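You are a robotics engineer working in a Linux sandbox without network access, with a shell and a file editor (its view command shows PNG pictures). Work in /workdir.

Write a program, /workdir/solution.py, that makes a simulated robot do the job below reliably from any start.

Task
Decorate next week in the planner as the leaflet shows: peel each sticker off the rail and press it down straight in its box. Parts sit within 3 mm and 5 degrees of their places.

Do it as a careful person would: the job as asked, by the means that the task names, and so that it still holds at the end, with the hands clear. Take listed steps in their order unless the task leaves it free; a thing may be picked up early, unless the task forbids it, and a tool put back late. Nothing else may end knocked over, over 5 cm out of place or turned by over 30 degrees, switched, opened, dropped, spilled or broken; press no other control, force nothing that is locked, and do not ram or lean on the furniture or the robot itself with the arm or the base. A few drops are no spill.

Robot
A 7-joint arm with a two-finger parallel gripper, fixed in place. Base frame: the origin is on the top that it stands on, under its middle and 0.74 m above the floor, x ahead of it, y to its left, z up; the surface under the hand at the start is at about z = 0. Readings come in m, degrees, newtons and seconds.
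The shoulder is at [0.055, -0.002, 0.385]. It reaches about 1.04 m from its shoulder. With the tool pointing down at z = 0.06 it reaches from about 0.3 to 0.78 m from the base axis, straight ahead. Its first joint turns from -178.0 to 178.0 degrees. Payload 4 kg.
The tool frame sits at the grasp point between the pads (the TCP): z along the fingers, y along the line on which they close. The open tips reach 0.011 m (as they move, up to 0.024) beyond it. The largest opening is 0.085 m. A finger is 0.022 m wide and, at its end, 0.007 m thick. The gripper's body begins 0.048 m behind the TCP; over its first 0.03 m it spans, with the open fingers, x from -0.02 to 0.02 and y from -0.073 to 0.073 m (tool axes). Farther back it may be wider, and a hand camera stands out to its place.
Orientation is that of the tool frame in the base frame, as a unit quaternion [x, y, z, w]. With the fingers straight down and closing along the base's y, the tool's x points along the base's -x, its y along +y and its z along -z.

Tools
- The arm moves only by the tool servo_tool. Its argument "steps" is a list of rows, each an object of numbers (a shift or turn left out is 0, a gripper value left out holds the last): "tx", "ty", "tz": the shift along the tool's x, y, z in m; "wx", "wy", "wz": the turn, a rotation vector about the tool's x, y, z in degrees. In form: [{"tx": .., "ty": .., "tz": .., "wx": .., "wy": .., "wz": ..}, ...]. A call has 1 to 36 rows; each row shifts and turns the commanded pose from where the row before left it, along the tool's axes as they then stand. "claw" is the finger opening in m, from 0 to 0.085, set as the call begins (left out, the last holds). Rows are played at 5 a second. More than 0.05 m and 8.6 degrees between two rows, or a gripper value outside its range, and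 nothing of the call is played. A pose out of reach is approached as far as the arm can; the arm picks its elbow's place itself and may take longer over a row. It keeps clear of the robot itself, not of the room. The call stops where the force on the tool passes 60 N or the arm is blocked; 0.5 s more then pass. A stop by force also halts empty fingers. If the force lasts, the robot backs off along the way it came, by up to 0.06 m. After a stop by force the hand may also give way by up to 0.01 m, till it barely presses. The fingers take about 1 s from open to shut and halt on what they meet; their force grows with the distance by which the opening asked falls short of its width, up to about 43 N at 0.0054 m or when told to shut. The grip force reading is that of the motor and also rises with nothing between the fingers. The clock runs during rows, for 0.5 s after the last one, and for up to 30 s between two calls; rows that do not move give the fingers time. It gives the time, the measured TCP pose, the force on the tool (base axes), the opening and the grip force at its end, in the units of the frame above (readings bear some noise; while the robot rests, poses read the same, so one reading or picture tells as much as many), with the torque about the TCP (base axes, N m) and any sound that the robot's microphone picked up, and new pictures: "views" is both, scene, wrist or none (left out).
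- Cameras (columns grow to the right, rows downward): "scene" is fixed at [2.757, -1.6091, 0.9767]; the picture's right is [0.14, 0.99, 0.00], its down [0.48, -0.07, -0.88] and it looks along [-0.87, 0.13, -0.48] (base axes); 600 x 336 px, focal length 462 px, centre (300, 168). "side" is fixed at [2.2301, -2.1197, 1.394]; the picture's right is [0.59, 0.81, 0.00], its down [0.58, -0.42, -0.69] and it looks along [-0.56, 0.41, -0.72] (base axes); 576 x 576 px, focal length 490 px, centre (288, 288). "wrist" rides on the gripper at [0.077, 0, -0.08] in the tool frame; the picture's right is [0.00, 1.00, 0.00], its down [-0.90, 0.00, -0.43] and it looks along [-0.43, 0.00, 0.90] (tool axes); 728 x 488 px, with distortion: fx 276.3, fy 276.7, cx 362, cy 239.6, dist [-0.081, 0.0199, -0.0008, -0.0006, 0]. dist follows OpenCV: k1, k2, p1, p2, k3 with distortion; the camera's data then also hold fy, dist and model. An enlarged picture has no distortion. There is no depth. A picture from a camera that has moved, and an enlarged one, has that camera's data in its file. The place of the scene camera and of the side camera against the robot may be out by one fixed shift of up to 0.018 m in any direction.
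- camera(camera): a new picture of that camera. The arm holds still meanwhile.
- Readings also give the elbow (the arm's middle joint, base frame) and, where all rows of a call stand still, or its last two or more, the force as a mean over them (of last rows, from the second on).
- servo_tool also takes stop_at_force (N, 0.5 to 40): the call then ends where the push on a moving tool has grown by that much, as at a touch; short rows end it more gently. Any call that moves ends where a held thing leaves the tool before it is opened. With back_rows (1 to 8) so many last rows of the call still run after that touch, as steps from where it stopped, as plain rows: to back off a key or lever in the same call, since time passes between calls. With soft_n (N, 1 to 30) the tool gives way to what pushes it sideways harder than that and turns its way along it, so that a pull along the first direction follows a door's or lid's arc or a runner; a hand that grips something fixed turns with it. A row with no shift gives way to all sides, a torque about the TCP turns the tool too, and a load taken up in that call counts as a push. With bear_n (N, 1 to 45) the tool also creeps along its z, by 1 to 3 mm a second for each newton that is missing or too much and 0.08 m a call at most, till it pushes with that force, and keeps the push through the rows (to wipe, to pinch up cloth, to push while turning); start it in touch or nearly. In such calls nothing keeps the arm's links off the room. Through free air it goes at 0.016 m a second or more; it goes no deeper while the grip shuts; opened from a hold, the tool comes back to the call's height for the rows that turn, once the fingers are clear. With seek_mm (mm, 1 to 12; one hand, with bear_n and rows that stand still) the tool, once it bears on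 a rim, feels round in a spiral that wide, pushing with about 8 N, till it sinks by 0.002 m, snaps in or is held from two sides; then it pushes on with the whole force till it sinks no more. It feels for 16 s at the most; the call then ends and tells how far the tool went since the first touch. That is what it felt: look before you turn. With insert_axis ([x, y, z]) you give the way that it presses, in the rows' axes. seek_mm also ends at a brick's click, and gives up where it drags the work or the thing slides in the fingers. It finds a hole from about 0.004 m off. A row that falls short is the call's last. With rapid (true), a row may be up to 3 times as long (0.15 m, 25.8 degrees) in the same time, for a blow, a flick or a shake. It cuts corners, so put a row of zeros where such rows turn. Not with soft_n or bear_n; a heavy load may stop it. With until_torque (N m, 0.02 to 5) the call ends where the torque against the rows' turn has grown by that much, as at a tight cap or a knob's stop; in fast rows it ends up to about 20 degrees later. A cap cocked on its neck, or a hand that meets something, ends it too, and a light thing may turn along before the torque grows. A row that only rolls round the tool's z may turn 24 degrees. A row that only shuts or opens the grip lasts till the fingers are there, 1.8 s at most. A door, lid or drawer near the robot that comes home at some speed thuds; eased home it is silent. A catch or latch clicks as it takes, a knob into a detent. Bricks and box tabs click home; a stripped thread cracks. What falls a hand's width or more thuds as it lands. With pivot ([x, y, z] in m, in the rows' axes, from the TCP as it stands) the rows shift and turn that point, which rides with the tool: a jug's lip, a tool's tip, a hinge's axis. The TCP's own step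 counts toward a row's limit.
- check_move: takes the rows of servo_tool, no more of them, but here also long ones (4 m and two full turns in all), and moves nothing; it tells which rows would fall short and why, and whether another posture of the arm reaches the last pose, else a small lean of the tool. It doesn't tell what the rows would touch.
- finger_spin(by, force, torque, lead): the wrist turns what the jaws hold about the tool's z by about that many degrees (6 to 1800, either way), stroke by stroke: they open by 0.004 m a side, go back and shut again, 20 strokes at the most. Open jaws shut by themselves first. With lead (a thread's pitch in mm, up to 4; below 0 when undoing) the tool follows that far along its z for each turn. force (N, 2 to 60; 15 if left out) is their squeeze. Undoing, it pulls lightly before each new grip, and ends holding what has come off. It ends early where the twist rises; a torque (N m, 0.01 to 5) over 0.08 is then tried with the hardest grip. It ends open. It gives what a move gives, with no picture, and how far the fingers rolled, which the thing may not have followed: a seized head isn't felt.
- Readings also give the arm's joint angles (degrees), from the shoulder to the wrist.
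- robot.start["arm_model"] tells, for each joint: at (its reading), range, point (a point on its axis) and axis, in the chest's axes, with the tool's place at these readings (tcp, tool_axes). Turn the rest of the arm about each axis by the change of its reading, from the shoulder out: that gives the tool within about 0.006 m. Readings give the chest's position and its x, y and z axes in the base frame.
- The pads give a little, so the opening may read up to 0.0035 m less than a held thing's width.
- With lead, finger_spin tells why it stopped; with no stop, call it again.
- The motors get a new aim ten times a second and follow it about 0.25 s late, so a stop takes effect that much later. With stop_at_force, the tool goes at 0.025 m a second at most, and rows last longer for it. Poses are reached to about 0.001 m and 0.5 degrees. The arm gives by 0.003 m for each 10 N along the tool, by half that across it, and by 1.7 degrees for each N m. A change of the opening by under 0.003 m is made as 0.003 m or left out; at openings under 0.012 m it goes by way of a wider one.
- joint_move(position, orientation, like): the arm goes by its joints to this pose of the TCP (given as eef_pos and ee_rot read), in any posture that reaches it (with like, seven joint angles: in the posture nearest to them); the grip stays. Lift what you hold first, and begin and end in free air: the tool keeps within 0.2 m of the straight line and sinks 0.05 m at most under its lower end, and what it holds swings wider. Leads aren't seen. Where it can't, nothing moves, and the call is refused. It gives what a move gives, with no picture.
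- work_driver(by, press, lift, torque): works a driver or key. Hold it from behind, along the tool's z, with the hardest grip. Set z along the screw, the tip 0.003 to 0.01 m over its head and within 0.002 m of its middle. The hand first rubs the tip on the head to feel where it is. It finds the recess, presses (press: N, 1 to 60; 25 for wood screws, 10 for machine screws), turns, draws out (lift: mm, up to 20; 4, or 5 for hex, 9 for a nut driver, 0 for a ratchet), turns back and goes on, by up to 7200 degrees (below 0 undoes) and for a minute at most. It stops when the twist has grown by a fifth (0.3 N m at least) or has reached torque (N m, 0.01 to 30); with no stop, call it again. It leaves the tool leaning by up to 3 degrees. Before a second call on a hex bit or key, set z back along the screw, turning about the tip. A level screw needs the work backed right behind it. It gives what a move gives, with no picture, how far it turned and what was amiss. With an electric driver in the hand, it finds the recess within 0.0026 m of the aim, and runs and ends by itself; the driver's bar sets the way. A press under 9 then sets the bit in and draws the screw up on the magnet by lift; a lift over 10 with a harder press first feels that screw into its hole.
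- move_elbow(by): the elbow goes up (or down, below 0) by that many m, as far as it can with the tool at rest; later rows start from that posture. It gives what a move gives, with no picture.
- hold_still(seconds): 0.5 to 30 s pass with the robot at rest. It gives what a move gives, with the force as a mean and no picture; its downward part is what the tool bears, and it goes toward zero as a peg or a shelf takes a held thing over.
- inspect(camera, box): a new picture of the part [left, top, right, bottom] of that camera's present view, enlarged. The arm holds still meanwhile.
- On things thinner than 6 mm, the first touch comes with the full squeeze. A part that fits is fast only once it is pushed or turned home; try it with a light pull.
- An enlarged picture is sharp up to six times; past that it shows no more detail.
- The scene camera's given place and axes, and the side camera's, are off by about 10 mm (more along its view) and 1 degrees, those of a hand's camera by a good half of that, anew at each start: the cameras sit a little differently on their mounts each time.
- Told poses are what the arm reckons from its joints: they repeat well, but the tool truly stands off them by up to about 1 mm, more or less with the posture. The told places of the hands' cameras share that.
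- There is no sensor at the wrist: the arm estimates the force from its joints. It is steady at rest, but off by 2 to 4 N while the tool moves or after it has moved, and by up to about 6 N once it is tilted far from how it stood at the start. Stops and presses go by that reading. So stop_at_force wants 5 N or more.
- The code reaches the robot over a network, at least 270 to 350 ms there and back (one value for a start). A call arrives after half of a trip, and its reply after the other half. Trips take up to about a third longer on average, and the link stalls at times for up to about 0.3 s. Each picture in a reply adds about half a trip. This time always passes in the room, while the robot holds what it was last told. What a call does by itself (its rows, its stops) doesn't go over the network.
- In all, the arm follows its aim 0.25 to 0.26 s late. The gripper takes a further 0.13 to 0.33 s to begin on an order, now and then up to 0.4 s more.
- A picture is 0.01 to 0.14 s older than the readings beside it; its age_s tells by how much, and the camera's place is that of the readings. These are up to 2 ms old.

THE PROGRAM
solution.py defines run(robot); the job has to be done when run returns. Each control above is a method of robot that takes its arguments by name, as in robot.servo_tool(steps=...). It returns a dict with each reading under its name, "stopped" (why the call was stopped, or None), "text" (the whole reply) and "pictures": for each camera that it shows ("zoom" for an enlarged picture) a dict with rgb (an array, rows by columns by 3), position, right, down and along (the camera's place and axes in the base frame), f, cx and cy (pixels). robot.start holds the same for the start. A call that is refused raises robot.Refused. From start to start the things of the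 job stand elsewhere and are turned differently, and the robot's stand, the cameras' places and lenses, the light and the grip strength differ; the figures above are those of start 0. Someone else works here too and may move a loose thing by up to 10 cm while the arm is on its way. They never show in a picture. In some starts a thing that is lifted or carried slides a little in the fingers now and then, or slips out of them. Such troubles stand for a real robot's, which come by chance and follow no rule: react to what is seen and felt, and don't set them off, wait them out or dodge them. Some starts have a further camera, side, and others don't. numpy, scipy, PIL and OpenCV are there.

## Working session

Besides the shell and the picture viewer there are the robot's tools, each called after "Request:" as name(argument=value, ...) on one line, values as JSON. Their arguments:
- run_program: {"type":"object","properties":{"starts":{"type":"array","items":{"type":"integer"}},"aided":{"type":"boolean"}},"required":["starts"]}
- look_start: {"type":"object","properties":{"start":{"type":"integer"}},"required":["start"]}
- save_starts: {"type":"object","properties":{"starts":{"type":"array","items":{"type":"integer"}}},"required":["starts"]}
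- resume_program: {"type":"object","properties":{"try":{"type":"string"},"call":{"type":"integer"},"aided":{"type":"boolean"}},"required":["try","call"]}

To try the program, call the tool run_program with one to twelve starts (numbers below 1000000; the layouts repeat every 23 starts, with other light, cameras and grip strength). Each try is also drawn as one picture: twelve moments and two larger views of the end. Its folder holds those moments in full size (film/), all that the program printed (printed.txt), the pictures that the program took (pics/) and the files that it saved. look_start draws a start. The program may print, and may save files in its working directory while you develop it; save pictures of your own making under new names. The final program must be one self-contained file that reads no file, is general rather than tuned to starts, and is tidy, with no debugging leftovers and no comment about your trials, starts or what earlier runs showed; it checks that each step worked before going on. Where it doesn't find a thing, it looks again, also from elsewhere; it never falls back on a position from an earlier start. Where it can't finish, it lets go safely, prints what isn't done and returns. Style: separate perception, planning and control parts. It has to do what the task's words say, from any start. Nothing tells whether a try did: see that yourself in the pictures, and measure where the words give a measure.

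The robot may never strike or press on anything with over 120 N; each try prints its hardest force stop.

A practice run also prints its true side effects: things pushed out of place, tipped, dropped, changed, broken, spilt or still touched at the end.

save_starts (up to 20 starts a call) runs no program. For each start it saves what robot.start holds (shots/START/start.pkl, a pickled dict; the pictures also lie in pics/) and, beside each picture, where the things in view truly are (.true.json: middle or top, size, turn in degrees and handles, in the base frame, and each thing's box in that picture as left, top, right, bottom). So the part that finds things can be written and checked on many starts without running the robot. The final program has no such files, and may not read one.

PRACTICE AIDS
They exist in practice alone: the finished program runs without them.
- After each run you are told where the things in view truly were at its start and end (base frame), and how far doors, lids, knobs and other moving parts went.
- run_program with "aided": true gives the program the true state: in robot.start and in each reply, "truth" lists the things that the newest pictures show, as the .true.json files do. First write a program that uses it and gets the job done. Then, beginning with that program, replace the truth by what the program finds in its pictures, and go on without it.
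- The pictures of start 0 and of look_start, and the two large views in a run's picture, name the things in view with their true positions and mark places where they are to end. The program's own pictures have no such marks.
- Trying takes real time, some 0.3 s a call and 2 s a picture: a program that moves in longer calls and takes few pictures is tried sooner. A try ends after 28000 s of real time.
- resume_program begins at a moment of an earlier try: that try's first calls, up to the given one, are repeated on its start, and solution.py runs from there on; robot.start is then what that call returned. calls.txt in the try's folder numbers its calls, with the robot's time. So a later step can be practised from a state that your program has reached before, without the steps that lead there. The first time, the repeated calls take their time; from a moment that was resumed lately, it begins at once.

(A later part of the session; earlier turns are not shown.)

```bash
cd /workdir; cat src/f_arm.py src/g_plan.py
```

```text
# ======================================================================================================
# Planning
# ======================================================================================================

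class ArmModel:
    """The arm's kinematics. Postures are in degrees."""

    def __init__(self, start):
        model, axes = start["arm_model"], np.array(start["chest axes"]).T
        self.home = np.array(model["at"], float)
        self.limits = np.array(model["range"], float)
        self.points = np.array(model["point"]) @ axes.T + start["chest position"]
        self.axes = np.array(model["axis"]) @ axes.T
        self.axes /= np.linalg.norm(self.axes, axis=1)[:, None]
        self.tool = frame(Rotation.from_quat(start["ee_rot"]).as_matrix(), start["eef_pos"])
        self.shoulder, elbow, wrist = self.points[[1, 3, 5]]
        self.upper_arm, self.forearm = np.linalg.norm(elbow - self.shoulder), np.linalg.norm(wrist - elbow)
        self.wrist_in_tool = apply(inverse(self.tool), wrist)

    def forward(self, posture):
        """The tool's frame, and a point on each joint's axis with its direction."""
        steps = Rotation.from_rotvec(self.axes * (posture - self.home)[:, None], degrees=True).as_matrix()
        rotation, origin, points, axes = np.eye(3), np.zeros(3), np.zeros((7, 3)), np.zeros((7, 3))
        for i, step in enumerate(steps):
            points[i], axes[i] = rotation @ self.points[i] + origin, rotation @ self.axes[i]
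            rotation = rotation @ step
            origin = points[i] - rotation @ self.points[i]
        return frame(rotation, origin) @ self.tool, points, axes

    def solve(self, goal, posture):
        """The posture near the given one that reaches a goal, whatever the joints' ranges; or None."""
        for _ in range(40):
            tool, points, axes = self.forward(posture)
            error = np.r_[goal[:3, 3] - tool[:3, 3], 0.3 * Rotation.from_matrix(goal[:3, :3] @ tool[:3, :3].T).as_rotvec()]
            if np.linalg.norm(error) < 5e-4:
                return posture
            jacobian = np.vstack([np.cross(axes, tool[:3, 3] - points).T, 0.3 * axes.T])
            step = jacobian.T @ np.linalg.solve(jacobian @ jacobian.T + 1e-4 * np.eye(6), error)
            posture = posture + np.degrees(step * min(1, 0.5 / np.abs(step).max()))
        return None

    def elbow_bend(self, goal):
        a, b = self.upper_arm, self.forearm
        span = np.linalg.norm(apply(goal, self.wrist_in_tool) - self.shoulder)
        return float(np.degrees(np.arccos(np.clip((span * span - a * a - b * b) / (2 * a * b), -1, 1))))

    def reach_strain(self, goal):
        """The strain that a pose puts on the elbow, however the other joints stand."""
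        bend = self.elbow_bend(goal)
        return max(0.0, (40 - bend) / 22, (bend - self.limits[3, 1] + 20) / 16)

    def postures(self, goal):
        """The two postures with the elbow up that reach a goal, one for each way of the wrist."""
        if self.reach_strain(goal) > 1:
            return []
        wrist = apply(goal, self.wrist_in_tool) - self.shoulder
        a, b, c = self.upper_arm, self.forearm, np.linalg.norm(wrist)
        lean = np.arccos(wrist[2] / c) - np.arccos((a * a + c * c - b * b) / (2 * a * c))
        posture = np.array([np.degrees(np.arctan2(wrist[1], wrist[0])), np.degrees(lean), 0, self.elbow_bend(goal), 0, 0, 0])
        for _ in range(2):  # aim the tool by the wrist's three joints
            tool, _, axes = self.forward(posture)
            along, across = np.sign(axes[6] @ tool[:3, 2]) * goal[:3, 2], np.cross(axes[5], axes[4])
            posture[4] += np.degrees(np.arctan2(along @ np.cross(axes[4], across), along @ across))
            posture[5] = np.degrees(np.arccos(np.clip(along @ axes[4], -1, 1)))
            tool, _, axes = self.forward(posture)
            posture[6] += np.degrees(np.arctan2(np.cross(tool[:3, 0], goal[:3, 0]) @ axes[6], tool[:3, 0] @ goal[:3, 0]))
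        posture = self.solve(goal, posture)
        if posture is None:
            return []
        flipped = posture * (1, 1, 1, 1, 1, -1, 1) + (0, 0, 0, 0, 180, 0, 180)
        return [(way + 180) % 360 - 180 for way in (posture, flipped)]

    def strain(self, posture):
        """0 for an easy posture, 1 for one that is as near to a joint's end as is wise."""
        room = np.minimum(posture - self.limits[:, 0], self.limits[:, 1] - posture).min()
        return max(0.0, (20 - room) / 16, (40 - posture[3]) / 22, 0.3 * (1 - abs(posture[5]) / 20))


class Room:
    """What the arm must keep clear of, as boxes."""

    # Spheres (x, y, z, radius) in the tool frame around the gripper's body, the wrist and the camera.
    BULK = np.array([(0, 0, -0.11, 0.045), (0, 0, -0.15, 0.048), (0, 0, -0.2, 0.052), (0, 0, -0.26, 0.055),
                     (0.075, -0.03, -0.095, 0.025), (0.075, 0.03, -0.095, 0.025), (0.06, 0, -0.14, 0.045)])
    LEAFLET_TOP = 0.28

    def __init__(self, model, page=None, stickers=()):
        self.model = model
        base = shift(*(model.shoulder - (0.06, 0, 0.385)))
        spans = [(base, (-0.1, -0.135, 0), (0.135, 0.22, 0.11)),  # the robot's stand
                 (base, (-0.08, 0.13, 0), (-0.01, 0.2, 1.5)),  # the post on it
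                 (base, (-1, -2, 0), (-0.16, 2, 2))]  # the wall behind it
        if page is None:
            spans.append((np.eye(4), (-2, -2, -1), (2, 2, self.LEAFLET_TOP)))
        else:
            rail = page @ RAIL_FROM_PLANNER
            spans += [(page, (-2, -2, -1), (2, 2, -0.004)),
                      (page, (-SPIRAL_HALF_WIDTH, -0.115, -1), (SPIRAL_HALF_WIDTH, 0.115, 0.01)),
                      (page, (-0.009, -0.115, -1), (0.009, 0.115, SPIRAL_RISE)),
                      (rail, (-RAIL_HALF_LENGTH, 0, -1), (RAIL_HALF_LENGTH, RAIL_DEPTH, 0)),
                      (rail, (-0.36, RAIL_DEPTH + 0.035, -1), (0.36, 0.5, self.LEAFLET_TOP - rail[2, 3])),
                      (rail, (-2, 0.36, -1), (2, 2, 2))]  # the wall behind the leaflet
            spans += [(page @ sticker.place, (-sticker.size[0] / 2, -sticker.size[1] / 2, -0.002),
                       (sticker.size[0] / 2, sticker.size[1] / 2, 0.002)) for sticker in stickers]
        self.frames = np.array([inverse(pose @ shift(*np.add(low, high) / 2)) for pose, low, high in spans])
        self.halves = np.array([np.subtract(high, low) / 2 for _, low, high in spans])
        self.fingers = {}

    def _distance(self, points):
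        local = np.einsum("bij,pj->bpi", self.frames[:, :3, :3], points) + self.frames[:, None, :3, 3]
        beyond = np.abs(local) - self.halves[:, None]
        return (np.linalg.norm(np.maximum(beyond, 0), axis=-1) + np.minimum(beyond.max(-1), 0)).min(0)

    def gap(self, posture, opening=0.0):
        """The least distance between the arm and the room, or between the hand and the arm."""
        if opening not in self.fingers:
            self.fingers[opening] = np.vstack([np.linspace(block[:4], block[4:], 7).reshape(-1, 3)
                                               for block in gripper_blocks(opening)])
        tool, joints, _ = self.model.forward(posture)
        hand = apply(tool, np.vstack([self.fingers[opening], self.BULK[:, :3]]))
        radii = np.r_[np.zeros(len(self.fingers[opening])), self.BULK[:, 3]]
        forearm = np.linspace(joints[3], joints[5], 5)
        trunk = np.vstack([np.linspace(joints[1] - (0, 0, 0.28), joints[1], 6), np.linspace(joints[1], joints[3], 7)])
        own = np.linalg.norm(hand[:, None] - trunk, axis=-1).min(1) - radii - 0.07
        return float(min((self._distance(hand) - radii).min(), self._distance(forearm).min() - 0.06, own.min()))

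    def rate(self, posture, legs, limit=1.0):
        """The greatest strain along straight moves through (goal, opening) legs; infinite if they fail."""
        worst, pose = self.model.strain(posture), self.model.forward(posture)[0]
        for goal, opening in legs:
            for pose in subdivide(pose, [goal], 0.06, 15):
                posture = self.model.solve(pose, posture)
                if posture is None or self.gap(posture, opening) < 0.001:
                    return np.inf
                worst = max(worst, self.model.strain(posture))
                if worst > limit:
                    return np.inf
        return worst

    def route(self, start, goal):
        """Postures through which the joints can go from one posture to another in free air, or None."""
        def raised(posture, share):
            return posture + share * (np.array([0, 10, 0, 75, 0, 0, 0]) - posture) * (0, 1, 1, 1, 0, 0, 0)

        def sweep(a, b):
            return np.linspace(a, b, 2 + int(np.abs(b - a).max() / 5))

        least = min(0.04, self.gap(start) - 0.004, self.gap(goal) - 0.004)
        for share in (0, 0.2, 0.4, 0.7, 1.0):
            stops = [start, raised(start, share), raised(goal, share), goal] if share else [start, goal]
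            if all(self.gap(posture) > least for a, b in zip(stops, stops[1:]) for posture in sweep(a, b)):
                return [posture for a, b in zip(stops, stops[1:])
                        for posture in np.linspace(a, b, 2 + int(np.abs(b - a)[:6].max() / 60))[1:]]
        return None


# The wrist camera's place in the tool frame, and a direction from it in which nothing hides the view.
CAMERA_IN_TOOL = np.array([0.077, 0.0, -0.08])
CLEAR_SIGHT = np.array([-0.14, 0.0, 0.99])


def sighting(rotation, point, distance):
    """The tool pose of this orientation from which the camera sees a point at that distance."""
    return frame(rotation, np.asarray(point) - rotation @ (CAMERA_IN_TOOL + CLEAR_SIGHT * distance))


def plan_view(room, posture, point, distance, direction, across, seen=()):
    """A posture from which the camera sees a point, as near as can be to a wished direction of sight,
    with the picture's long side along a wished axis, and unlike the orientations already seen."""
    options = []
    for tilt, swing, roll in itertools.product((0, 15, 30, 45, 60), range(0, 360, 30), range(0, 360, 20)):
        if tilt == 0 and swing:
            continue
        rotation = (turn("z", swing) @ turn("y", 180 - tilt) @ turn("z", roll))[:3, :3]
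        pose = sighting(rotation, point, distance)
        if room.model.reach_strain(pose) < 1 and all(apart(pose, other)[1] > 35 for other in seen):
            off_sight = np.degrees(np.arccos(np.clip(rotation @ CLEAR_SIGHT @ direction, -1, 1)))
            off_axis = np.degrees(np.arccos(min(abs(rotation[:, 1] @ across), 1)))
            options.append(((off_sight + 0.7 * off_axis) / 40, pose))
    best = (np.inf, None)
    for cost, pose in sorted(options, key=lambda option: option[0]):
        if cost > best[0]:
            break
        for candidate in room.model.postures(pose):
            strain = room.model.strain(candidate)
            total = cost + strain + np.abs(candidate - posture).max() / 400
            if strain < 1 and total < best[0] and room.gap(candidate) > 0.03:
                best = (total, candidate)
    return best[1]


def bending_path(tilt, pieces, piece, lowest):
    """Where the held end of a strip must go, against its far edge, for that edge to rest on a surface
    without sliding while the end comes down at a fixed tilt: (along, up) from first touch to lowest."""
    tilt = np.radians(tilt)
    slopes = np.full(pieces, 0.9 * tilt)
    top = pieces * piece * np.sin(tilt)
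    path = [(-pieces * piece * np.cos(tilt), top)]
    for height in lowest + (top - lowest) * (1 - np.linspace(0, 1, 11)[1:] ** 1.5):
        slopes = minimize(lambda s: np.sum(np.diff(np.r_[tilt, s]) ** 2), slopes, bounds=[(0, tilt)] * pieces, method="SLSQP",
                          constraints={"type": "eq", "fun": lambda s, h=height: np.sin(s).sum() - h / piece}).x
        path.append((-piece * np.cos(slopes).sum(), height))
    return path


class Hold:
    """A way to pinch a sticker by one end and to roll it off the rail and onto the page.

    The sticker is taken as a strip that runs along y from the held end and bends in stiff pieces.
    heading: the strip's turn against the sticker; skew: the fingers' turn against the strip, in its plane;
    side: on which side of the fingers the camera is.
    """

    OPENING = 0.025
    REST = 0.0012  # the height of the first bend over the page while the sticker's place is checked

    def __init__(self, size, heading, skew, side):
        self.strip, self.skew = turn("z", heading), skew
        self.width, self.length = size if size == TALL else size[::-1]
        self.pieces = 3 if size == TALL else 4
        self.piece = self.length / self.pieces
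        self.bend = self.piece - self.length / 2
        along = np.array([np.sin(np.radians(skew)), np.cos(np.radians(skew)), 0])
        across = side * np.array([along[1], -along[0], 0])
        pad = (np.linspace(-1, 1, 45)[:, None, None] * PAD_HALF_WIDTH * across
               - np.linspace(0, 0.035, 71)[:, None] * along).reshape(-1, 3)
        if size == TALL:  # the pinched patch is centred on the end piece
            y = self.bend - 0.004 - pad[:, 1].max()
            x = -pad[pad[:, 1] + y > -self.length / 2, 0].mean()
        else:  # it lies on the part of the end piece that stands out over the rail's edge
            front = -np.sign(heading)
            x = front * (0.005 - (front * pad[:, 0]).min())
            y = self.bend - 0.005 - pad[np.abs(pad[:, 0] + x) < self.width / 2, 1].max()
        self.grip = frame(np.column_stack([across, np.cross(along, across), along]), (x, y, 0) - TIP_REACH * along)

    def pose(self, place, tilt, along=0.0, up=0.0):
        """The tool pose with the held piece tilted about the first bend, and that bend shifted from its flat place."""
        return place @ self.strip @ shift(0, self.bend + along, up) @ turn("x", -tilt) @ shift(0, -self.bend) @ self.grip

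    def rolling(self, place, tilt, lowest):
        """Tool poses that roll the sticker onto a surface, from the first touch of its far edge."""
        free = self.length - self.piece
        return [self.pose(place, tilt, free + along, up) for along, up in bending_path(tilt, self.pieces - 1, self.piece, lowest)]

    def hanging(self, place, tilt, height):
        """The tool pose with the straight sticker's far edge that high over its place."""
        free, angle = self.length - self.piece, np.radians(tilt)
        return self.pose(place, tilt, free * (1 - np.cos(angle)), free * np.sin(angle) + height)

    def before(self, place, tilt):
        """The tool pose in front of the rail from which the open fingers slide over the sticker's end."""
        return shift(*(place[:3, :3] @ (0, -0.025, 0))) @ self.pose(place, tilt)

    def lying(self, points):
        """Which points of the sticker's frame lie on the page, clear of the fingers, while the end is held."""
        return apply(inverse(self.strip), points)[..., 1] > self.bend + 0.3 * self.piece

    def dab_points(self):
        """Two points on each piece in the sticker's frame, from the far edge to the held end."""
        return [apply(self.strip, (side * (-1) ** i * self.width / 4, self.length / 2 - (i + 0.5) * self.piece, 0))
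                for i in range(self.pieces) for side in (-1, 1)]


@dataclass
class Plan:
    hold: Hold
    pick_tilt: float
    lay_tilt: float
    end_tilt: float
    posture: np.ndarray = None  # at the first pose of the legs

    def legs(self, source, target):
        """The main tool poses from the rail to the page, each with the fingers' opening."""
        hold, wide = self.hold, Hold.OPENING
        return [(shift(z=0.05) @ hold.before(source, self.pick_tilt), wide),
                (hold.before(source, self.pick_tilt), wide),
                (hold.pose(source, self.pick_tilt), wide),
                (hold.hanging(source, self.pick_tilt, 0.025), 0.0),
                (hold.hanging(target, self.lay_tilt, 0.08), 0.0),
                (hold.pose(target, self.lay_tilt, 0, hold.REST), 0.0),
                (hold.pose(target, self.end_tilt), 0.0),
                (hold.pose(target, self.end_tilt, -0.015, 0.002), 0.013),
                (hold.pose(target, self.end_tilt, -0.015, 0.06), 0.013)]


def plans_for(size):
    """(cost, plan) for the ways to carry a sticker of this size; the plainer, the cheaper."""
    if size == TALL:
        holds = [(0.0, Hold(size, 0, 0, side)) for side in (1, -1)]
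        holds += [(skew / 120, Hold(size, 0, side * skew, side))
                  for skew in (8, 15, 19, 23, 30, 38, 45, 50, 55, 60) for side in (1, -1)]
        picks = [(0.0, 35), (0.15, 45), (0.15, 26), (0.4, 55)]
        lays = [(0.0, 65, 88), (0.2, 74, 88), (0.3, 65, 78)]
    else:
        holds = [(abs(skew - 8) / 120, Hold(size, 90 * end, end * skew, side))
                 for skew in (4, 8, 14, 22, 32, 44) for end in (1, -1) for side in (1, -1)]
        picks = [(0.0, 35), (0.15, 45), (0.1, 26), (0.25, 18)]
        lays = [(0.0, 65, 88), (0.1, 65, 76), (0.2, 60, 66), (0.3, 54, 58), (0.45, 50, 50), (0.25, 74, 88), (0.4, 80, 88)]
    return [(a + b + c, Plan(hold, pick, lay, end)) for (a, hold), (b, pick), (c, lay, end) in itertools.product(holds, picks, lays)]


def plan_sticker(room, posture, source, target, size, barred=()):
    """The plan with which the arm can best bring a sticker from the rail to its box, or None."""
    options = []
    for cost, plan in plans_for(size):
        legs = plan.legs(source, target)
        strain = max(room.model.reach_strain(goal) for goal, _ in legs)
        if strain < 1 and not any(np.allclose(plan.hold.grip, other.hold.grip) for other in barred):
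            options.append((cost + strain, cost, plan, legs))
    best = (np.inf, None)
    for least, cost, plan, legs in sorted(options, key=lambda option: option[0]):
        if least > best[0] - 0.05:
            break
        for candidate in room.model.postures(legs[0][0]):
            known = cost + np.abs(candidate - posture).max() / 2000
            total = known + room.rate(candidate, legs, min(1.0, best[0] - known))
            if total < best[0]:
                best, plan.posture = (total, plan), candidate
    return best[1], best[0]


def dab_pose(rotation, point):
    """The tool pose of this orientation with the lowest part of the shut fingertips on a point."""
    corners = np.array([(x, y, TIP_REACH) for x in (-PAD_HALF_WIDTH, PAD_HALF_WIDTH) for y in (-0.0065, 0.0065)]) @ rotation.T
    weights = np.exp((corners[:, 2].min() - corners[:, 2]) / 0.001)
    return frame(rotation, point - weights @ corners / weights.sum())


def plan_dabs(room, posture, hold, place):
    """A posture over a sticker and the tool poses for pressing it down, as upright as can be; or (None, None)."""
    points = apply(place, hold.dab_points())
    outward = np.cross(points.mean(0) - room.model.shoulder, (0, 0, 1))
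    outward /= np.linalg.norm(outward)
    best = (np.inf, None, None)
    for lean, spin in itertools.product((0, 10, -10, 20, 30, 40), (0, 180)):
        if abs(lean) / 40 > best[0]:
            break
        rotation = (nudge(np.r_[0, 0, 0, outward * np.radians(lean)]) @ place @ hold.strip @ turn("z", spin) @ turn("x", 180))[:3, :3]
        poses = [dab_pose(rotation, point) for point in points]
        for candidate in room.model.postures(shift(z=0.05) @ poses[0]):
            cost = abs(lean) / 40 + np.abs(candidate - posture).max() / 1000 + room.rate(candidate, [(pose, 0.0) for pose in poses])
            if cost < best[0]:
                best = (cost, candidate, poses)
    return best[1:]
```

```bash
cd /workdir; cat dev/lib0.py; echo ------; cat dev/exp.py; echo ------; cat dev/exp2.py; echo -----; cat dev/ld.py dev/truths.py; cat dev/t13.py dev/t15.py dev/t16.py
```

```text
import numpy as np, cv2, pickle
from scipy.spatial.transform import Rotation as Rot
np.set_printoptions(precision=4, suppress=True, linewidth=150)
def T(R,p):
    M=np.eye(4); M[:3,:3]=R; M[:3,3]=p; return M
def rz(d): return Rot.from_euler('z',d,degrees=True).as_matrix()
def tool_R(heading,pitch,roll=0):
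    """z points along heading, pitch deg below horizontal. roll 0: camera (tool x) on top"""
    h,p=np.radians([heading,pitch])
    z=np.array([np.cos(h)*np.cos(p),np.sin(h)*np.cos(p),-np.sin(p)])
    x=np.array([np.cos(h)*np.sin(p),np.sin(h)*np.sin(p),np.cos(p)])
    return np.column_stack([x,np.cross(z,x),z])@rz(roll)
class Arm:
    def __init__(s,robot):
        s.r=robot; s.last=robot.start; s.n=0; s.log=[]
        s.cmd=s.pose()
    def pose(s,r=None):
        r=r or s.last
        return T(Rot.from_quat(r['ee_rot']).as_matrix(),r['eef_pos'])
    verbose=False
    def blend(s):
        P=s.pose();C=s.cmd
        return T(C[:3,:3]@Rot.from_rotvec(0.4*Rot.from_matrix(C[:3,:3].T@P[:3,:3]).as_rotvec()).as_matrix(),C[:3,3]*0.6+P[:3,3]*0.4)
    def rows(s,A,B,step=0.04,turn=8.0):
        d=np.linalg.norm(B[:3,3]-A[:3,3]); rv=Rot.from_matrix(A[:3,:3].T@B[:3,:3]).as_rotvec()
        n=max(1,int(np.ceil(max(d/step,np.degrees(np.linalg.norm(rv))/turn))))
        out=[];P=A
        for i in range(1,n+1):
            Q=T(A[:3,:3]@Rot.from_rotvec(rv*i/n).as_matrix(),A[:3,3]+(B[:3,3]-A[:3,3])*i/n)
            t=P[:3,:3].T@(Q[:3,3]-P[:3,3]); w=np.degrees(rv/n)
            out.append(dict(tx=float(t[0]),ty=float(t[1]),tz=float(t[2]),wx=float(w[0]),wy=float(w[1]),wz=float(w[2])))
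            P=Q
        return out
    def show(s,tag,goal=None):
        r=s.last; e=''
        if goal is not None:
            P=s.pose(); e='err mm %s deg %.2f'%(np.round((P[:3,3]-goal[:3,3])*1000,1),np.degrees(Rot.from_matrix(P[:3,:3].T@goal[:3,:3]).magnitude()))
        print(tag,r['eef_pos'],'F',r['wrist_force'],'gap',r['finger_gap'],(r['stopped'] or '')[:45],e)
    def move(s,*goals,step=0.04,turn=8.0,tag='mv',**kw):
        rows=[];A=s.blend()
        for B in goals: rows+=s.rows(A,B,step,turn);A=B
        while rows:
            s.last=s.r.servo_tool(steps=rows[:36],**kw); rows=rows[36:]
            if s.last['stopped']: break
        s.cmd=s.pose() if s.last['stopped'] else goals[-1]
        if 'stop_at_force' not in kw and (s.verbose or s.last['stopped'] or np.linalg.norm(s.pose()[:3,3]-goals[-1][:3,3])>0.0015): s.show(tag,goals[-1])
        return s.last
    def claw(s,w,n=5,**kw):
        s.last=s.r.servo_tool(steps=[{'tx':0.0}]*n,claw=w,**kw); return s.last
    def jm(s,B,like=None):
        kw={} if like is None else dict(like=[float(v) for v in like])
        s.last=s.r.joint_move(position=[float(v) for v in B[:3,3]],orientation=[float(v) for v in Rot.from_matrix(B[:3,:3]).as_quat()],**kw); s.cmd=B
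    def snap(s,name,cam='wrist',box=None):
        r=s.r.camera(camera=cam) if box is None else s.r.inspect(camera=cam,box=list(box))
        p=r['pictures'][cam if box is None else 'zoom']
        pickle.dump(dict(pic=p,truth=r.get('truth'),eef_pos=s.last['eef_pos'],ee_rot=s.last['ee_rot']),open(name+'.pkl','wb'))
        cv2.imwrite(name+'.png',p['rgb'][:,:,::-1])
        return r
def board_truth(robot):
    for t in robot.start['truth']:
        if t['name']=='sticker board': return T(rz(t['yaw']),[t['centre'][0],t['centre'][1],0])
------
Z=(262,200,462,400)
SX=dict(blue=-0.316,yellow=-0.255,purple=-0.1738,green=-0.0926,black=-0.0316,teal=0.0294,red=0.0904,orange=0.1716,pink=0.2528,brown=0.3138)
l=0.016
def chain(al,n,hend):
    """hinge-1 positions (y,z) relative to the far edge"""
    from scipy.optimize import brentq
    A=np.radians(al);out=[]
    if n==2:
        for t in np.linspace(A,np.arcsin(max(hend,0)/l),9): out.append((-l*np.cos(t),l*np.sin(t)))
        if hend<0: out.append((-l,hend))
        return out
    for t3 in np.linspace(A*0.999,0,12):
        t2=brentq(lambda t2:(t2-t3)*(np.cos(t2)+np.cos(t3))-(A-t2)*np.cos(t3),t3,A)
        p=(-l*(np.cos(t2)+np.cos(t3)),l*(np.sin(t2)+np.sin(t3)))
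        if p[1]>hend: out.append(p)
        else: return out
    for t in np.linspace(t2,np.arcsin(hend/l),3)[1:]: out.append((-l*(1+np.cos(t)),l*np.sin(t)))
    return out
def st(r,name):
    for t in r.get('truth') or []:
        if name in t['name']: return t
def rel(r,name,D):
    t=st(r,name)
    if t is None: return 'unseen'
    return '%s yaw %g tilt %g z %s'%(np.round((np.array(t['centre'])-D[:3,3])*1000,1),t['yaw'],t['tilt'],np.round(np.array(t['foot_top_z'])*1000))
def pick(a,k,B,name,phi,depth,ap=35,first=False,pics=False):
    wide=name in('purple','orange'); h=0.032 if wide else 0.048
    S=B@tl(SX[name],0.1205 if wide else 0.122,0.079); f=np.radians(phi)
    tip=(0.011*np.cos(f)*np.sign(phi),-h/2+depth-0.011*abs(np.sin(f)))
    G=grip_T(phi,tip); hy=-h/2+l
    P=S@about([0,hy,0],rx(-ap))@G
    if first:
        Q=tl(0,-0.06,0.1)@P; a.jm(Q,k.best(Q))
    else: a.move(tl(0,-0.04,0.06)@P)
    a.claw(0.024,4)
    a.move(tl(0,-0.035,0.005)@P,P,step=0.015)
    a.claw(0.0,6)
    if pics: print('  grip',rel(a.snap(name+'g',box=Z),name,S))
    L=h/2-hy
    a.move(tl(0,0.001,0.008)@P,tl(0,L*(1-np.cos(np.radians(ap))),L*np.sin(np.radians(ap)))@P,tl(0,0.008,0.035)@P,step=0.004)
    if pics: print('  held',rel(a.snap(name+'h',box=Z),name,tl(0,0.008,0.035)@P@np.linalg.inv(G)))
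    a.move(tl(0,-0.05,0.06)@P)
    return G,h
def place(a,B,name,G,h,box,al,hend,gap=0.013,back=(0,-0.025,0.003),pics=True):
    D=B@tl(box[0],box[1],0.02); hy=-h/2+l
    def at(p): return D@tl(0,h/2+p[0],p[1])@T(rx(-al),[0,0,0])@tl(0,-hy,0)@G
    path=[at(p) for p in chain(al,round(h/l),hend)]
    a.move(tl(0,0,0.07)@path[0],tl(0,0,0.005)@path[0])
    a.move(*path,step=0.003)
    print('  laid',rel(a.snap(name+'0',box=Z),name,D),a.last['wrist_force'])
    a.claw(gap,6)
    print('  open',rel(a.snap(name+'1',box=Z),name,D),a.last['wrist_force'])
    a.move(tl(*back)@path[-1],step=0.004)
    r=a.snap(name+'2',box=Z)
    print('  back',rel(r,name,D))
    a.move(tl(0,0,0.06)@tl(*back)@path[-1])
    t=st(a.snap(name+'3'),name)
    return t is not None and t['foot_top_z'][0]<0.022
CX=[-0.1635,-0.1235,-0.0835,-0.0435,0.0435,0.0835,0.1235,0.1635];RY=[0.0205,-0.0327,-0.086]
def place2(a,B,name,G,h,box,al,hend,al2=92,gap=0.012,pics=True):
    D=B@tl(box[0],box[1],0.02); hy=-h/2+l
    def at(p,al=al): return D@tl(0,h/2+p[0],p[1])@T(rx(-al),[0,0,0])@tl(0,-hy,0)@G
    ch=chain(al,round(h/l),hend)
    path=[at(p) for p in ch]
    a.move(tl(0,0,0.07)@path[0],tl(0,0,0.005)@path[0])
    a.move(*path,step=0.003)
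    print('  laid',rel(a.snap(name+'0',box=Z),name,D),a.last['wrist_force'])
    a.move(*[at(ch[-1],t) for t in np.linspace(al,al2,12)[1:]]); P=at(ch[-1],al2)
    print('  turn',rel(a.snap(name+'1',box=Z),name,D),a.last['wrist_force'])
    a.claw(gap,6)
    print('  open',rel(a.snap(name+'2',box=Z),name,D),a.last['wrist_force'],a.last['finger_gap'])
    a.move(tl(0,0,-0.015)@P,step=0.002,stop_at_force=10); Q=a.pose()
    print('  prss',rel(a.snap(name+'3',box=Z),name,D),round((Q[2,3]-P[2,3])*1000,1))
    a.move(tl(0,0,0.004)@Q)
    a.claw(0.042,6)
    print('  wide',rel(a.snap(name+'4',box=Z),name,D))
    a.move(tl(0,0,0.06)@Q)
    r=a.snap(name+'5');t=st(r,name);print('  end ',rel(r,name,D))
    return t is not None and t['foot_top_z'][0]<0.022
def place3(a,B,name,G,h,box,al,hend,al2,gap,press):
    D=B@tl(box[0],box[1],0.02); hy=-h/2+l
    def at(p,al=al): return D@tl(0,h/2+p[0],p[1])@T(rx(-al),[0,0,0])@tl(0,-hy,0)@G
    ch=chain(al,round(h/l),hend)
    path=[at(p) for p in ch]
    while a.move(tl(0,0,0.07)@path[0],tl(0,0,0.005)@path[0])['stopped']: pass
    a.move(*path,*[at(ch[-1],t) for t in np.linspace(al,al2,7)[1:]],step=0.003); P=at(ch[-1],al2)
    print('  turn',rel(a.snap(name+'1',box=Z),name,D))
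    a.claw(gap,6)
    print('  open',rel(a.snap(name+'2',box=Z),name,D),a.last['finger_gap'])
    if press:
        a.verbose=None
        a.move(tl(0,0,-0.015)@P,step=0.002,stop_at_force=10); P=a.pose()
        print('  prss',rel(a.snap(name+'3',box=Z),name,D))
        a.move(tl(0,0,0.004)@P)
        a.claw(0.045,6)
    a.move(tl(0,0,0.06)@P)
    r=a.snap(name+'5');t=st(r,name);print('  end ',rel(r,name,D))
    return t is not None and t['foot_top_z'][0]<0.022
------
def chainN(al,n,l,hend=0.0):
    """hinge-1 positions (y,z) relative to far edge, n free tiles, frictionless"""
    from scipy.optimize import minimize
    A=np.radians(al);out=[];th=np.full(n,A*0.9)
    for h in np.r_[n*l*np.sin(A)*(1-np.linspace(0,1,16)[1:]**1.5)]:
        h=max(h,hend)
        r=minimize(lambda t:np.sum(np.diff(np.r_[A,t])**2),th,constraints=dict(type='eq',fun=lambda t:np.sin(t).sum()-h/l),bounds=[(0,A)]*n,method='SLSQP')
        th=r.x;out.append((-l*np.cos(th).sum(),h))
        if h<=hend: break
    return [(-n*l*np.cos(A),n*l*np.sin(A))]+out
def pickw(a,k,B,name,s,pc,depth,ap,lt):
    """s=+1: hold the -x end"""
    S=B@tl(SX[name],0.1205,0.079)@T(rz(-90*s),[0,0,0]);h=0.078
    f=np.radians(-pc*s)
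    # rail-side corner 2.5mm off the rail edge; outer corner is the deeper one
    cx=s*(0.0025+0.0025+0.011*np.cos(f))
    tip=(cx,-h/2+depth-0.011*abs(np.sin(f)))
    G=grip_T(-pc*s,tip,s);hy=-h/2+lt
    P=S@about([0,hy,0],rx(-ap))@G
    Q=tl(0,-0.06,0.1)@P; a.move(tl(0,0,0.25-a.pose()[2,3])@a.pose());a.jm(Q,k.best(Q))
    a.claw(0.026,4)
    a.move(tl(0,-0.03,0.0)@P,P,step=0.015); a.snap(name+'p',box=Z)
    a.claw(0.0,6)
    print('  grip',rel(a.snap(name+'g',box=Z),name,S))
    ch=chainN(ap,round(h/lt)-1,lt)[::-1]
    path=[S@tl(0,h/2+p[0],p[1])@T(rx(-ap),[0,0,0])@tl(0,-hy,0)@G for p in ch]
    a.move(*path[:5],step=0.004)
    print('  peel',rel(a.snap(name+'q',box=Z),name,S),a.last['wrist_force'])
    E=tl(0,0,0.02)@path[-1]
    a.move(*path[5:],E,step=0.004)
    print('  held',rel(a.snap(name+'h',box=Z),name,E@np.linalg.inv(G)))
    a.move(tl(0,-0.05,0.04)@E)
    return G,h
def place4(a,B,name,G,h,lt,box,al,al2,gap,force,yaw=0,drag=0):
    D=B@tl(box[0],box[1],0.02)@T(rz(yaw),[0,0,0]); hy=-h/2+lt
    def at(p,al=al): return D@tl(0,h/2+p[0],p[1])@T(rx(-al),[0,0,0])@tl(0,-hy,0)@G
    ch=chainN(al,round(h/lt)-1,lt,0.002)
    path=[at(p) for p in ch]
    while a.move(tl(0,0,0.05)@path[0],tl(0,0,0.008)@path[0])['stopped']: pass
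    print('  over',rel(a.snap(name+'0',box=Z),name,tl(0,0,0.008)@path[0]@np.linalg.inv(G)))
    a.move(*path,*[at(ch[-1],t) for t in np.linspace(al,al2,5)[1:]],step=0.003); P=at(ch[-1],al2)
    print('  turn',rel(a.snap(name+'1',box=Z),name,D))
    if force:
        a.move(tl(0,0,-0.008)@P,step=0.001,stop_at_force=force); print('  dz',round((a.pose()[2,3]-P[2,3])*1000,1),a.last['wrist_force'],a.last['finger_gap']);P=a.pose()
        print('  prss',rel(a.snap(name+'3',box=Z),name,D))
    else: P=tl(0,0,-0.002)@P;a.move(P)
    a.claw(gap,6)
    print('  open',rel(a.snap(name+'2',box=Z),name,D),a.last['wrist_force'])
    if drag: P=D@tl(0,-0.025,0.002)@np.linalg.inv(D)@P; a.move(P,step=0.002)
    a.move(tl(0,0,0.06)@P)
    r=a.snap(name+'5');t=st(r,name);print('  end ',rel(r,name,D))
    return t is not None and t['foot_top_z'][0]<0.022
-----
import glob,pickle,sys,os,time
for _f in sorted(glob.glob('/workdir/src/[a-y]_*.py')): exec(compile(open(_f).read(),_f,'exec'))
np.set_printoptions(precision=4, suppress=True, linewidth=170)
def loadv(path,mount=None,opening=0.0):
    d=pickle.load(open(path,'rb'))
    tool=frame(Rotation.from_quat(d['ee_rot']).as_matrix(),d['eef_pos'])
    v=View(d['pic'],mount,tool,d.get('gap',opening)); v.truth=d.get('truth'); return v
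def show(ims,cols=3,w=600,name='a'):
    out=[]
    for im in ims:
        im=np.clip(im,0,255).astype(np.uint8)
        if im.ndim==2: im=np.dstack([im]*3)
        out.append(cv2.resize(im,(w,max(1,int(im.shape[0]*w/im.shape[1]))),interpolation=cv2.INTER_AREA if w<im.shape[1] else cv2.INTER_LINEAR))
    h=max(i.shape[0] for i in out); out=[cv2.copyMakeBorder(i,0,h-i.shape[0]+2,0,2,0) for i in out]
    while len(out)%cols: out.append(out[0]*0)
    cv2.imwrite(f'/workdir/pics/{name}.png',np.vstack([np.hstack(out[i:i+cols]) for i in range(0,len(out),cols)])[:,:,::-1])
import json
def start_truth(s):
    tr={}
    import glob
    for f in glob.glob(f'/workdir/shots/{s}/pics/*.true.json'):
        j=json.load(open(f)); j=j if isinstance(j,list) else j['things']
        for t in j: tr[t['name']]=t
    return tr
def planner_truth(tr):
    if 'open weekly planner' in tr:
        t=tr['open weekly planner']; return level(*t['centre'][:2],0.02,t['yaw'])
    if 'sticker board' in tr:
        t=tr['sticker board']; return level(*t['centre'][:2],0.02,t['yaw'])@shift(0,-0.042,0)
    SX=dict(blue=-0.316,yellow=-0.255,green=-0.0926,black=-0.0316,teal=0.0294,red=0.0904,pink=0.2528,brown=0.3138)
    for n,t in tr.items():
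        if n.split()[0] in SX: return level(*t['centre'][:2],0.02,t['yaw'])@shift(-SX[n.split()[0]],-0.164,0)
exec(open('ld.py').read())
m=Mount()
Pt=level(0.52,0.048,0.02,0)
V={n:loadv(f'../runs/017_start16/{n}.pkl',m) for n in ['v%d'%i for i in range(10)]}
mk=[]
for n in ('v6','v0','v4','v2'):
    P,k=find_planner(V[n],Pt@level(0.01,0.02,0,3),[]); mk.append(k)
t0=time.time();m.values,P,mis=calibrate(mk,P);print(m.values*1000,(P[:3,3]-Pt[:3,3])*1000,yaw_of(P),mis,time.time()-t0)
ims=[]
for n in ('v6','v3','v8','v9','v0'):
    t0=time.time();ss,xs=find_stickers(V[n],P)
    print(n,xs.min(),xs.max(),'%.1fs'%(time.time()-t0),' '.join('(%.1f %.1f %.1f)'%(s.place[0,3]*1000,s.place[1,3]*1000-42,yaw_of(s.place)) for s in ss))
    if n=='v6': S=ss
    ims.append(V[n].read(apply(P@RAIL_FROM_PLANNER@shift(0,0.01),plane_grid(0.36,0.04,0.0004)))[0])
for v in (V['v7'],loadv('../runs/005_start16/leaf.pkl',m,0.085),V['v6'],V['v5']):
    t0=time.time();F,sc=find_leaflet(v,P); print('leaf',sc,time.time()-t0,None if F is None else (F[:3,3],yaw_of(F)))
    if F is not None:
        pic=read_leaflet(v,F)
        if pic: 
            left,g=assign_boxes(S,pic);print([s.box.name for s in S],left);print(np.round(np.sort(g,1)[:,:2].T,2))
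show(ims,1,1800)
exec(open('ld.py').read()); exec(open('truths.py').read())
SX=dict(blue=(-0.316,'SAT row 3'),yellow=(-0.255,'MON row 2'),green=(-0.0926,'WED row 3'),black=(-0.0316,'THU row 2'),teal=(0.0294,'NOTES row 1'),red=(0.0904,'SUN row 2'),pink=(0.2528,'FRI row 1'),brown=(0.3138,'TUE row 1'),purple=(-0.1738,'SAT-SUN strip'),orange=(0.1716,'MON-TUE strip'))
BX={b.name:b for b in BOXES}
done=set()
for s in map(int,sys.argv[1:]):
    st=pickle.load(open(f'../shots/{s}/start.pkl','rb')); P=planner_truth(start_truth(s))
    M=ArmModel(st); key=tuple(np.round(apply(inverse(P),(0.06,0,0))*50))
    if key in done: continue
    done.add(key)
    S=[Sticker(BX[b].size,shift(x,0.164 if BX[b].size==TALL else 0.1625,0.059),None,BX[b]) for n,(x,b) in SX.items()]
    q=M.home.copy(); out=[]; t0=time.time()
    for i,k in enumerate(S):
        room=Room(M,P,S[i+1:])
        p,c=plan_sticker(room,q,P@k.place,P@k.box.place,k.size)
        if p is None: out.append(list(SX)[i][:3]+':NONE'); continue
        q=p.posture
        qq,d=plan_dabs(room,q,p.hold,P@k.box.place)
        out.append('%s:%s%d/%d/%d/%d c%.1f d%s'%(list(SX)[i][:3],{0:'',90:'R',-90:'L'}[round(yaw_of(p.hold.strip))],p.hold.skew,p.pick_tilt,p.lay_tilt,p.end_tilt,c,'X' if d is None else '%d'%np.degrees(np.arccos(min(1,-d[0][2,2])))))
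    print(s,np.round(apply(inverse(P),M.shoulder)[:2],2),' '.join(out).replace('/35/65/88','').replace(' d0',''),'%.0fs'%(time.time()-t0))
exec(open('ld.py').read()); exec(open('truths.py').read())
SX=dict(blue=(-0.316,'SAT row 3'),yellow=(-0.255,'MON row 2'),green=(-0.0926,'WED row 3'),black=(-0.0316,'THU row 2'),teal=(0.0294,'NOTES row 1'),red=(0.0904,'SUN row 2'),pink=(0.2528,'FRI row 1'),brown=(0.3138,'TUE row 1'),purple=(-0.1738,'SAT-SUN strip'),orange=(0.1716,'MON-TUE strip'))
BX={b.name:b for b in BOXES}
def diag(s,name,maxn=10):
    st=pickle.load(open(f'../shots/{s}/start.pkl','rb')); P=planner_truth(start_truth(s)); M=ArmModel(st)
    S={n:Sticker(BX[b].size,shift(x,0.164 if BX[b].size==TALL else 0.1625,0.059),None,BX[b]) for n,(x,b) in SX.items()}
    k=S[name]; room=Room(M,P,[S[n] for n in list(S)[list(S).index(name)+1:]])
    source,target=P@k.place,P@k.box.place
    print('==',s,name)
    opts=sorted([(max(M.reach_strain(g) for g,_ in p.legs(source,target)),i,p) for i,(c,p) in enumerate(plans_for(k.size))])
    for rs,_,p in opts[:maxn]:
        legs=p.legs(source,target)
        line='%d/%d/%d/%d/%d side %d rs %.2f bends %s'%(yaw_of(p.hold.strip),p.hold.skew,p.pick_tilt,p.lay_tilt,p.end_tilt,np.sign(p.hold.grip[0,0]),rs,[int(M.elbow_bend(g)) for g,_ in legs])
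        for q in M.postures(legs[0][0]):
            pose=legs[0][0]; ws=(0,0,0);wg=(1,0)
            for i,(g,o) in enumerate(legs):
                for pose in subdivide(pose,[g],0.06,15):
                    q2=M.solve(pose,q)
                    if q2 is None: continue
                    q=q2; ws=max(ws,(M.strain(q),i,str(np.round(q[[1,3,4,5,6]]))),key=lambda t:t[0]); wg=min(wg,(room.gap(q,o),i))
            line+=' | s%.1f(%d)%s g%.0f(%d)'%(ws[0],ws[1],ws[2],wg[0]*1000,wg[1])
        print(line)
for a in sys.argv[1:]:
    s,n=a.split(':'); diag(int(s),n,7)
```

View /workdir/start0/pics/000_side.png

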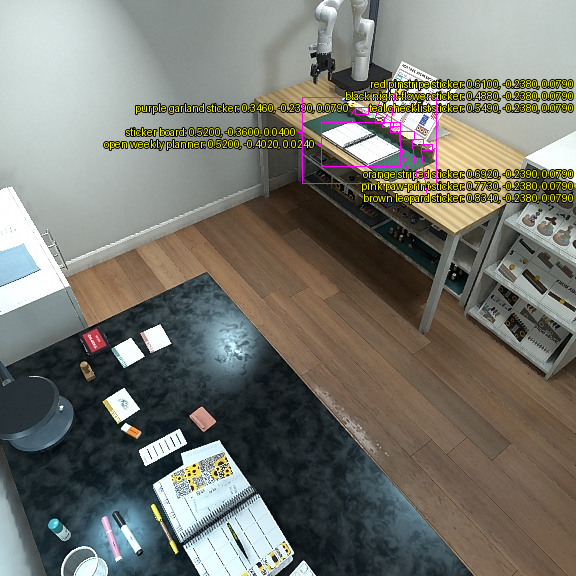

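View /workdir/start0/pics/000_wrist.png

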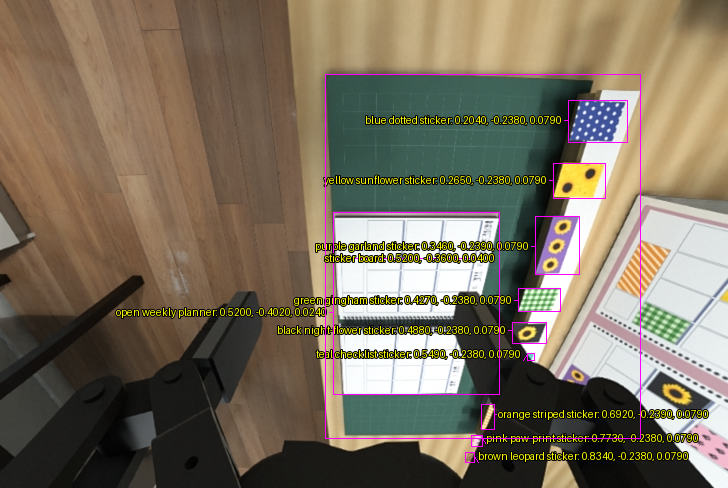

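```bash
cd /workdir; ls runs/017_start16 | head -50; ls runs/017_start16/film | head -5; ls runs/017_start16/pics | head -8; head -c 600 runs/017_start16/calls.txt; python3 -c "
import pickle;d=pickle.load(open('shots/0/start.pkl','rb'));print(list(d));print(d['arm_model']['range']);print({k:list(v) for k,v in d['pictures'].items()})"; cat shots/0/pics/000_wrist.true.json | head -c 900; ls runs/017_start16/film/*.json | head -3
```

```text
calls.txt
film
film.png
g24.pkl
g24.png
g85.pkl
g85.png
pics
printed.txt
solution.py
v0.pkl
v0.png
v1.pkl
v1.png
v2.pkl
v2.png
v3.pkl
v3.png
v4.pkl
v4.png
v5.pkl
v5.png
v6.pkl
v6.png
v7.pkl
v7.png
v8.pkl
v8.png
v9.pkl
v9.png
z0.pkl
z0.png
z1.pkl
z1.png
z2.pkl
z2.png
z3.pkl
z3.png
z4.pkl
z4.png
z5.pkl
z5.png
z6.pkl
z6.png
z7.pkl
z7.png
z8.pkl
z8.png
z9.pkl
z9.png
00_0s.png
01_7s.png
02_7s.png
03_14s.png
04_21s.png
000_scene.json
000_scene.png
000_side.json
000_side.png
000_wrist.json
000_wrist.png
005_wrist.json
005_wrist.png
1 1.5 s servo_tool
2 4.6 s servo_tool
3 7.2 s servo_tool
4 7.5 s camera
5 8.1 s inspect
6 10.7 s servo_tool
7 11.1 s camera
8 11.6 s inspect
9 13.8 s servo_tool
10 14.2 s camera
11 14.8 s inspect
12 17.1 s servo_tool
13 17.5 s camera
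14 18.0 s inspect
15 20.8 s servo_tool
16 21.2 s camera
17 21.8 s inspect
18 24.5 s servo_tool
19 24.8 s camera
20 25.3 s inspect
21 27.5 s servo_tool
22 28.0 s camera
23 28.5 s inspect
24 30.9 s servo_tool
25 31.3 s camera
26 31.8 s inspect
27 33.6 s servo_tool
28 34.0 s camera
29 34.5 s inspect
30 38.1 s servo_tool
31 38.5 s camera
32 39.0 s inspect
33 42.4 s se['stopped', 'text', 'time', 'eef_pos', 'ee_rot', 'wrist_force', 'moment', 'finger_gap', 'gripper_force', 'joint angles', 'elbow', 'chest position', 'chest axes', 'pictures', 'arm_model']
[[-175.0, 175.0], [-126.0, 126.0], [-175.0, 175.0], [2.0, 145.0], [-175.0, 175.0], [-117.0, 117.0], [-175.0, 175.0]]
{'scene': ['position', 'right', 'down', 'along', 'f', 'cx', 'cy', 'age_s', 'rgb'], 'wrist': ['position', 'right', 'down', 'along', 'f', 'cx', 'cy', 'fy', 'dist', 'model', 'age_s', 'rgb'], 'side': ['position', 'right', 'down', 'along', 'f', 'cx', 'cy', 'age_s', 'rgb']}
{"time_s": 0.0, "things": [{"name": "blue dotted sticker", "centre": [0.204, -0.238, 0.079], "size": [0.038, 0.048, 0.0], "yaw": 0.0, "tilt": 0, "foot_top_z": [0.079, 0.079], "box": [568, 100, 627, 142]}, {"name": "yellow sunflower sticker", "centre": [0.265, -0.238, 0.079], "size": [0.038, 0.048, 0.0], "yaw": 0.0, "tilt": 0, "foot_top_z": [0.079, 0.079], "box": [553, 163, 605, 198]}, {"name": "purple garland sticker", "centre": [0.346, -0.239, 0.079], "size": [0.078, 0.032, 0.0], "yaw": 0.0, "tilt": 0, "foot_top_z": [0.079, 0.079], "box": [535, 216, 579, 274]}, {"name": "green gingham sticker", "centre": [0.427, -0.238, 0.079], "size": [0.038, 0.048, 0.0], "yaw": 0.0, "tilt": 0, "foot_top_z": [0.079, 0.079], "box": [518, 288, 560, 311]}, {"name": "black night-flower sticker", "centre": [0.488, -0.238, 0.079], "size": [0.038, 0.048, 0.0], "yaw": 0.0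, "tilt": 0, "foot_top_z": [0.079, 0.07ls: cannot access 'runs/017_start16/film/*.json': No such file or directory
```

```bash
cd /workdir; grep -h -o "gap [0-9.]* [a-zA-Z].*" runs/*/printed.txt | sed 's/gap [0-9.]* //; s/err mm.*//' | sort | uniq -c | sort -rn | head; grep -h "dz\|prss" runs/01[3-6]*/printed.txt | head -30; python3 -c "
import pickle;d=pickle.load(open('shots/0/start.pkl','rb'));print(d['text'][:600])"
```

```text
     15 gf 0.0 stop None 
      5 gf 0.1 stop None 
      4 stopped in row 7: the force on the tool chang 
      2 stopped in row 8: the force on the tool chang 
      2 stopped in row 7: the force on the tool changed by as much as was asked; the commanded pose now lies on the row's line, as far along as the tool got 
      2 gf 19.6 stop None 
      1 stopped in row 9: the held thing left the tool; the commanded pose is now the measured one 
      1 stopped in row 8: the force on the tool changed by as much as was asked; the commanded pose now lies on the row's line, as far along as the tool got 
      1 stopped in row 4: the held thing left the too 
      1 stopped in row 10: the held thing left the to 
  prss [0.5 7.5 6. ] yaw 1 tilt 0 z [20. 33.] -4.5
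  prss [1.5 5.7 8. ] yaw 0 tilt 0 z [20. 36.] -5.4
  prss [-0.5  7.   6. ] yaw 0 tilt 0 z [20. 33.] -4.3
  prss [ 4. 15.  0.] yaw -8 tilt 1 z [20. 21.] -5.8
  prss [0.5 6.5 0. ] yaw 0 tilt 0 z [20. 20.] -8.3
  prss [-3. 14.  0.] yaw 8 tilt 0 z [20. 20.] -6.4
  prss [0.5 7.5 8. ] yaw 0 tilt 1 z [20. 37.]
  prss [-0.5  8.7  8. ] yaw 0 tilt 2 z [20. 37.]
  prss [0.5 9.  8. ] yaw 0 tilt 1 z [20. 37.]
  dz -0.9 [3.1, 0.9, 2.7] 0.0005
  prss [-0.5  4.5  7. ] yaw 0 tilt 0 z [20. 34.]
  dz -4.1 [0.5, -1.8, 8.9] 0.0005
  prss [0.5 7.7 8. ] yaw 0 tilt 0 z [20. 36.]
  dz 5.9 [1.8, -2.2, 4.7] 0.0013
  prss [ 6. -2. 10.] yaw -1 tilt 0 z [20. 41.]
time: 0.0
eef_pos: [0.2749, -0.4786, 0.2869]
ee_rot: [0.0, 1.0, 0.0, 0.0]
wrist_force: [0.0, 0.0, 0.0]
moment: [0.0, 0.0, 0.0]
finger_gap: 0.0852
gripper_force: 0.1
joint angles: [-63.8, 34.8, 3.7, 80.5, -2.3, 64.9, -112.2]
elbow: [0.161, -0.218, 0.73]
chest position: [0.0001, -0.0001, 0.3848]
chest axes: [[1.0, 0.0, 0.0], [0.0, 1.0, 0.0], [0.0, 0.0, 1.0]]
```

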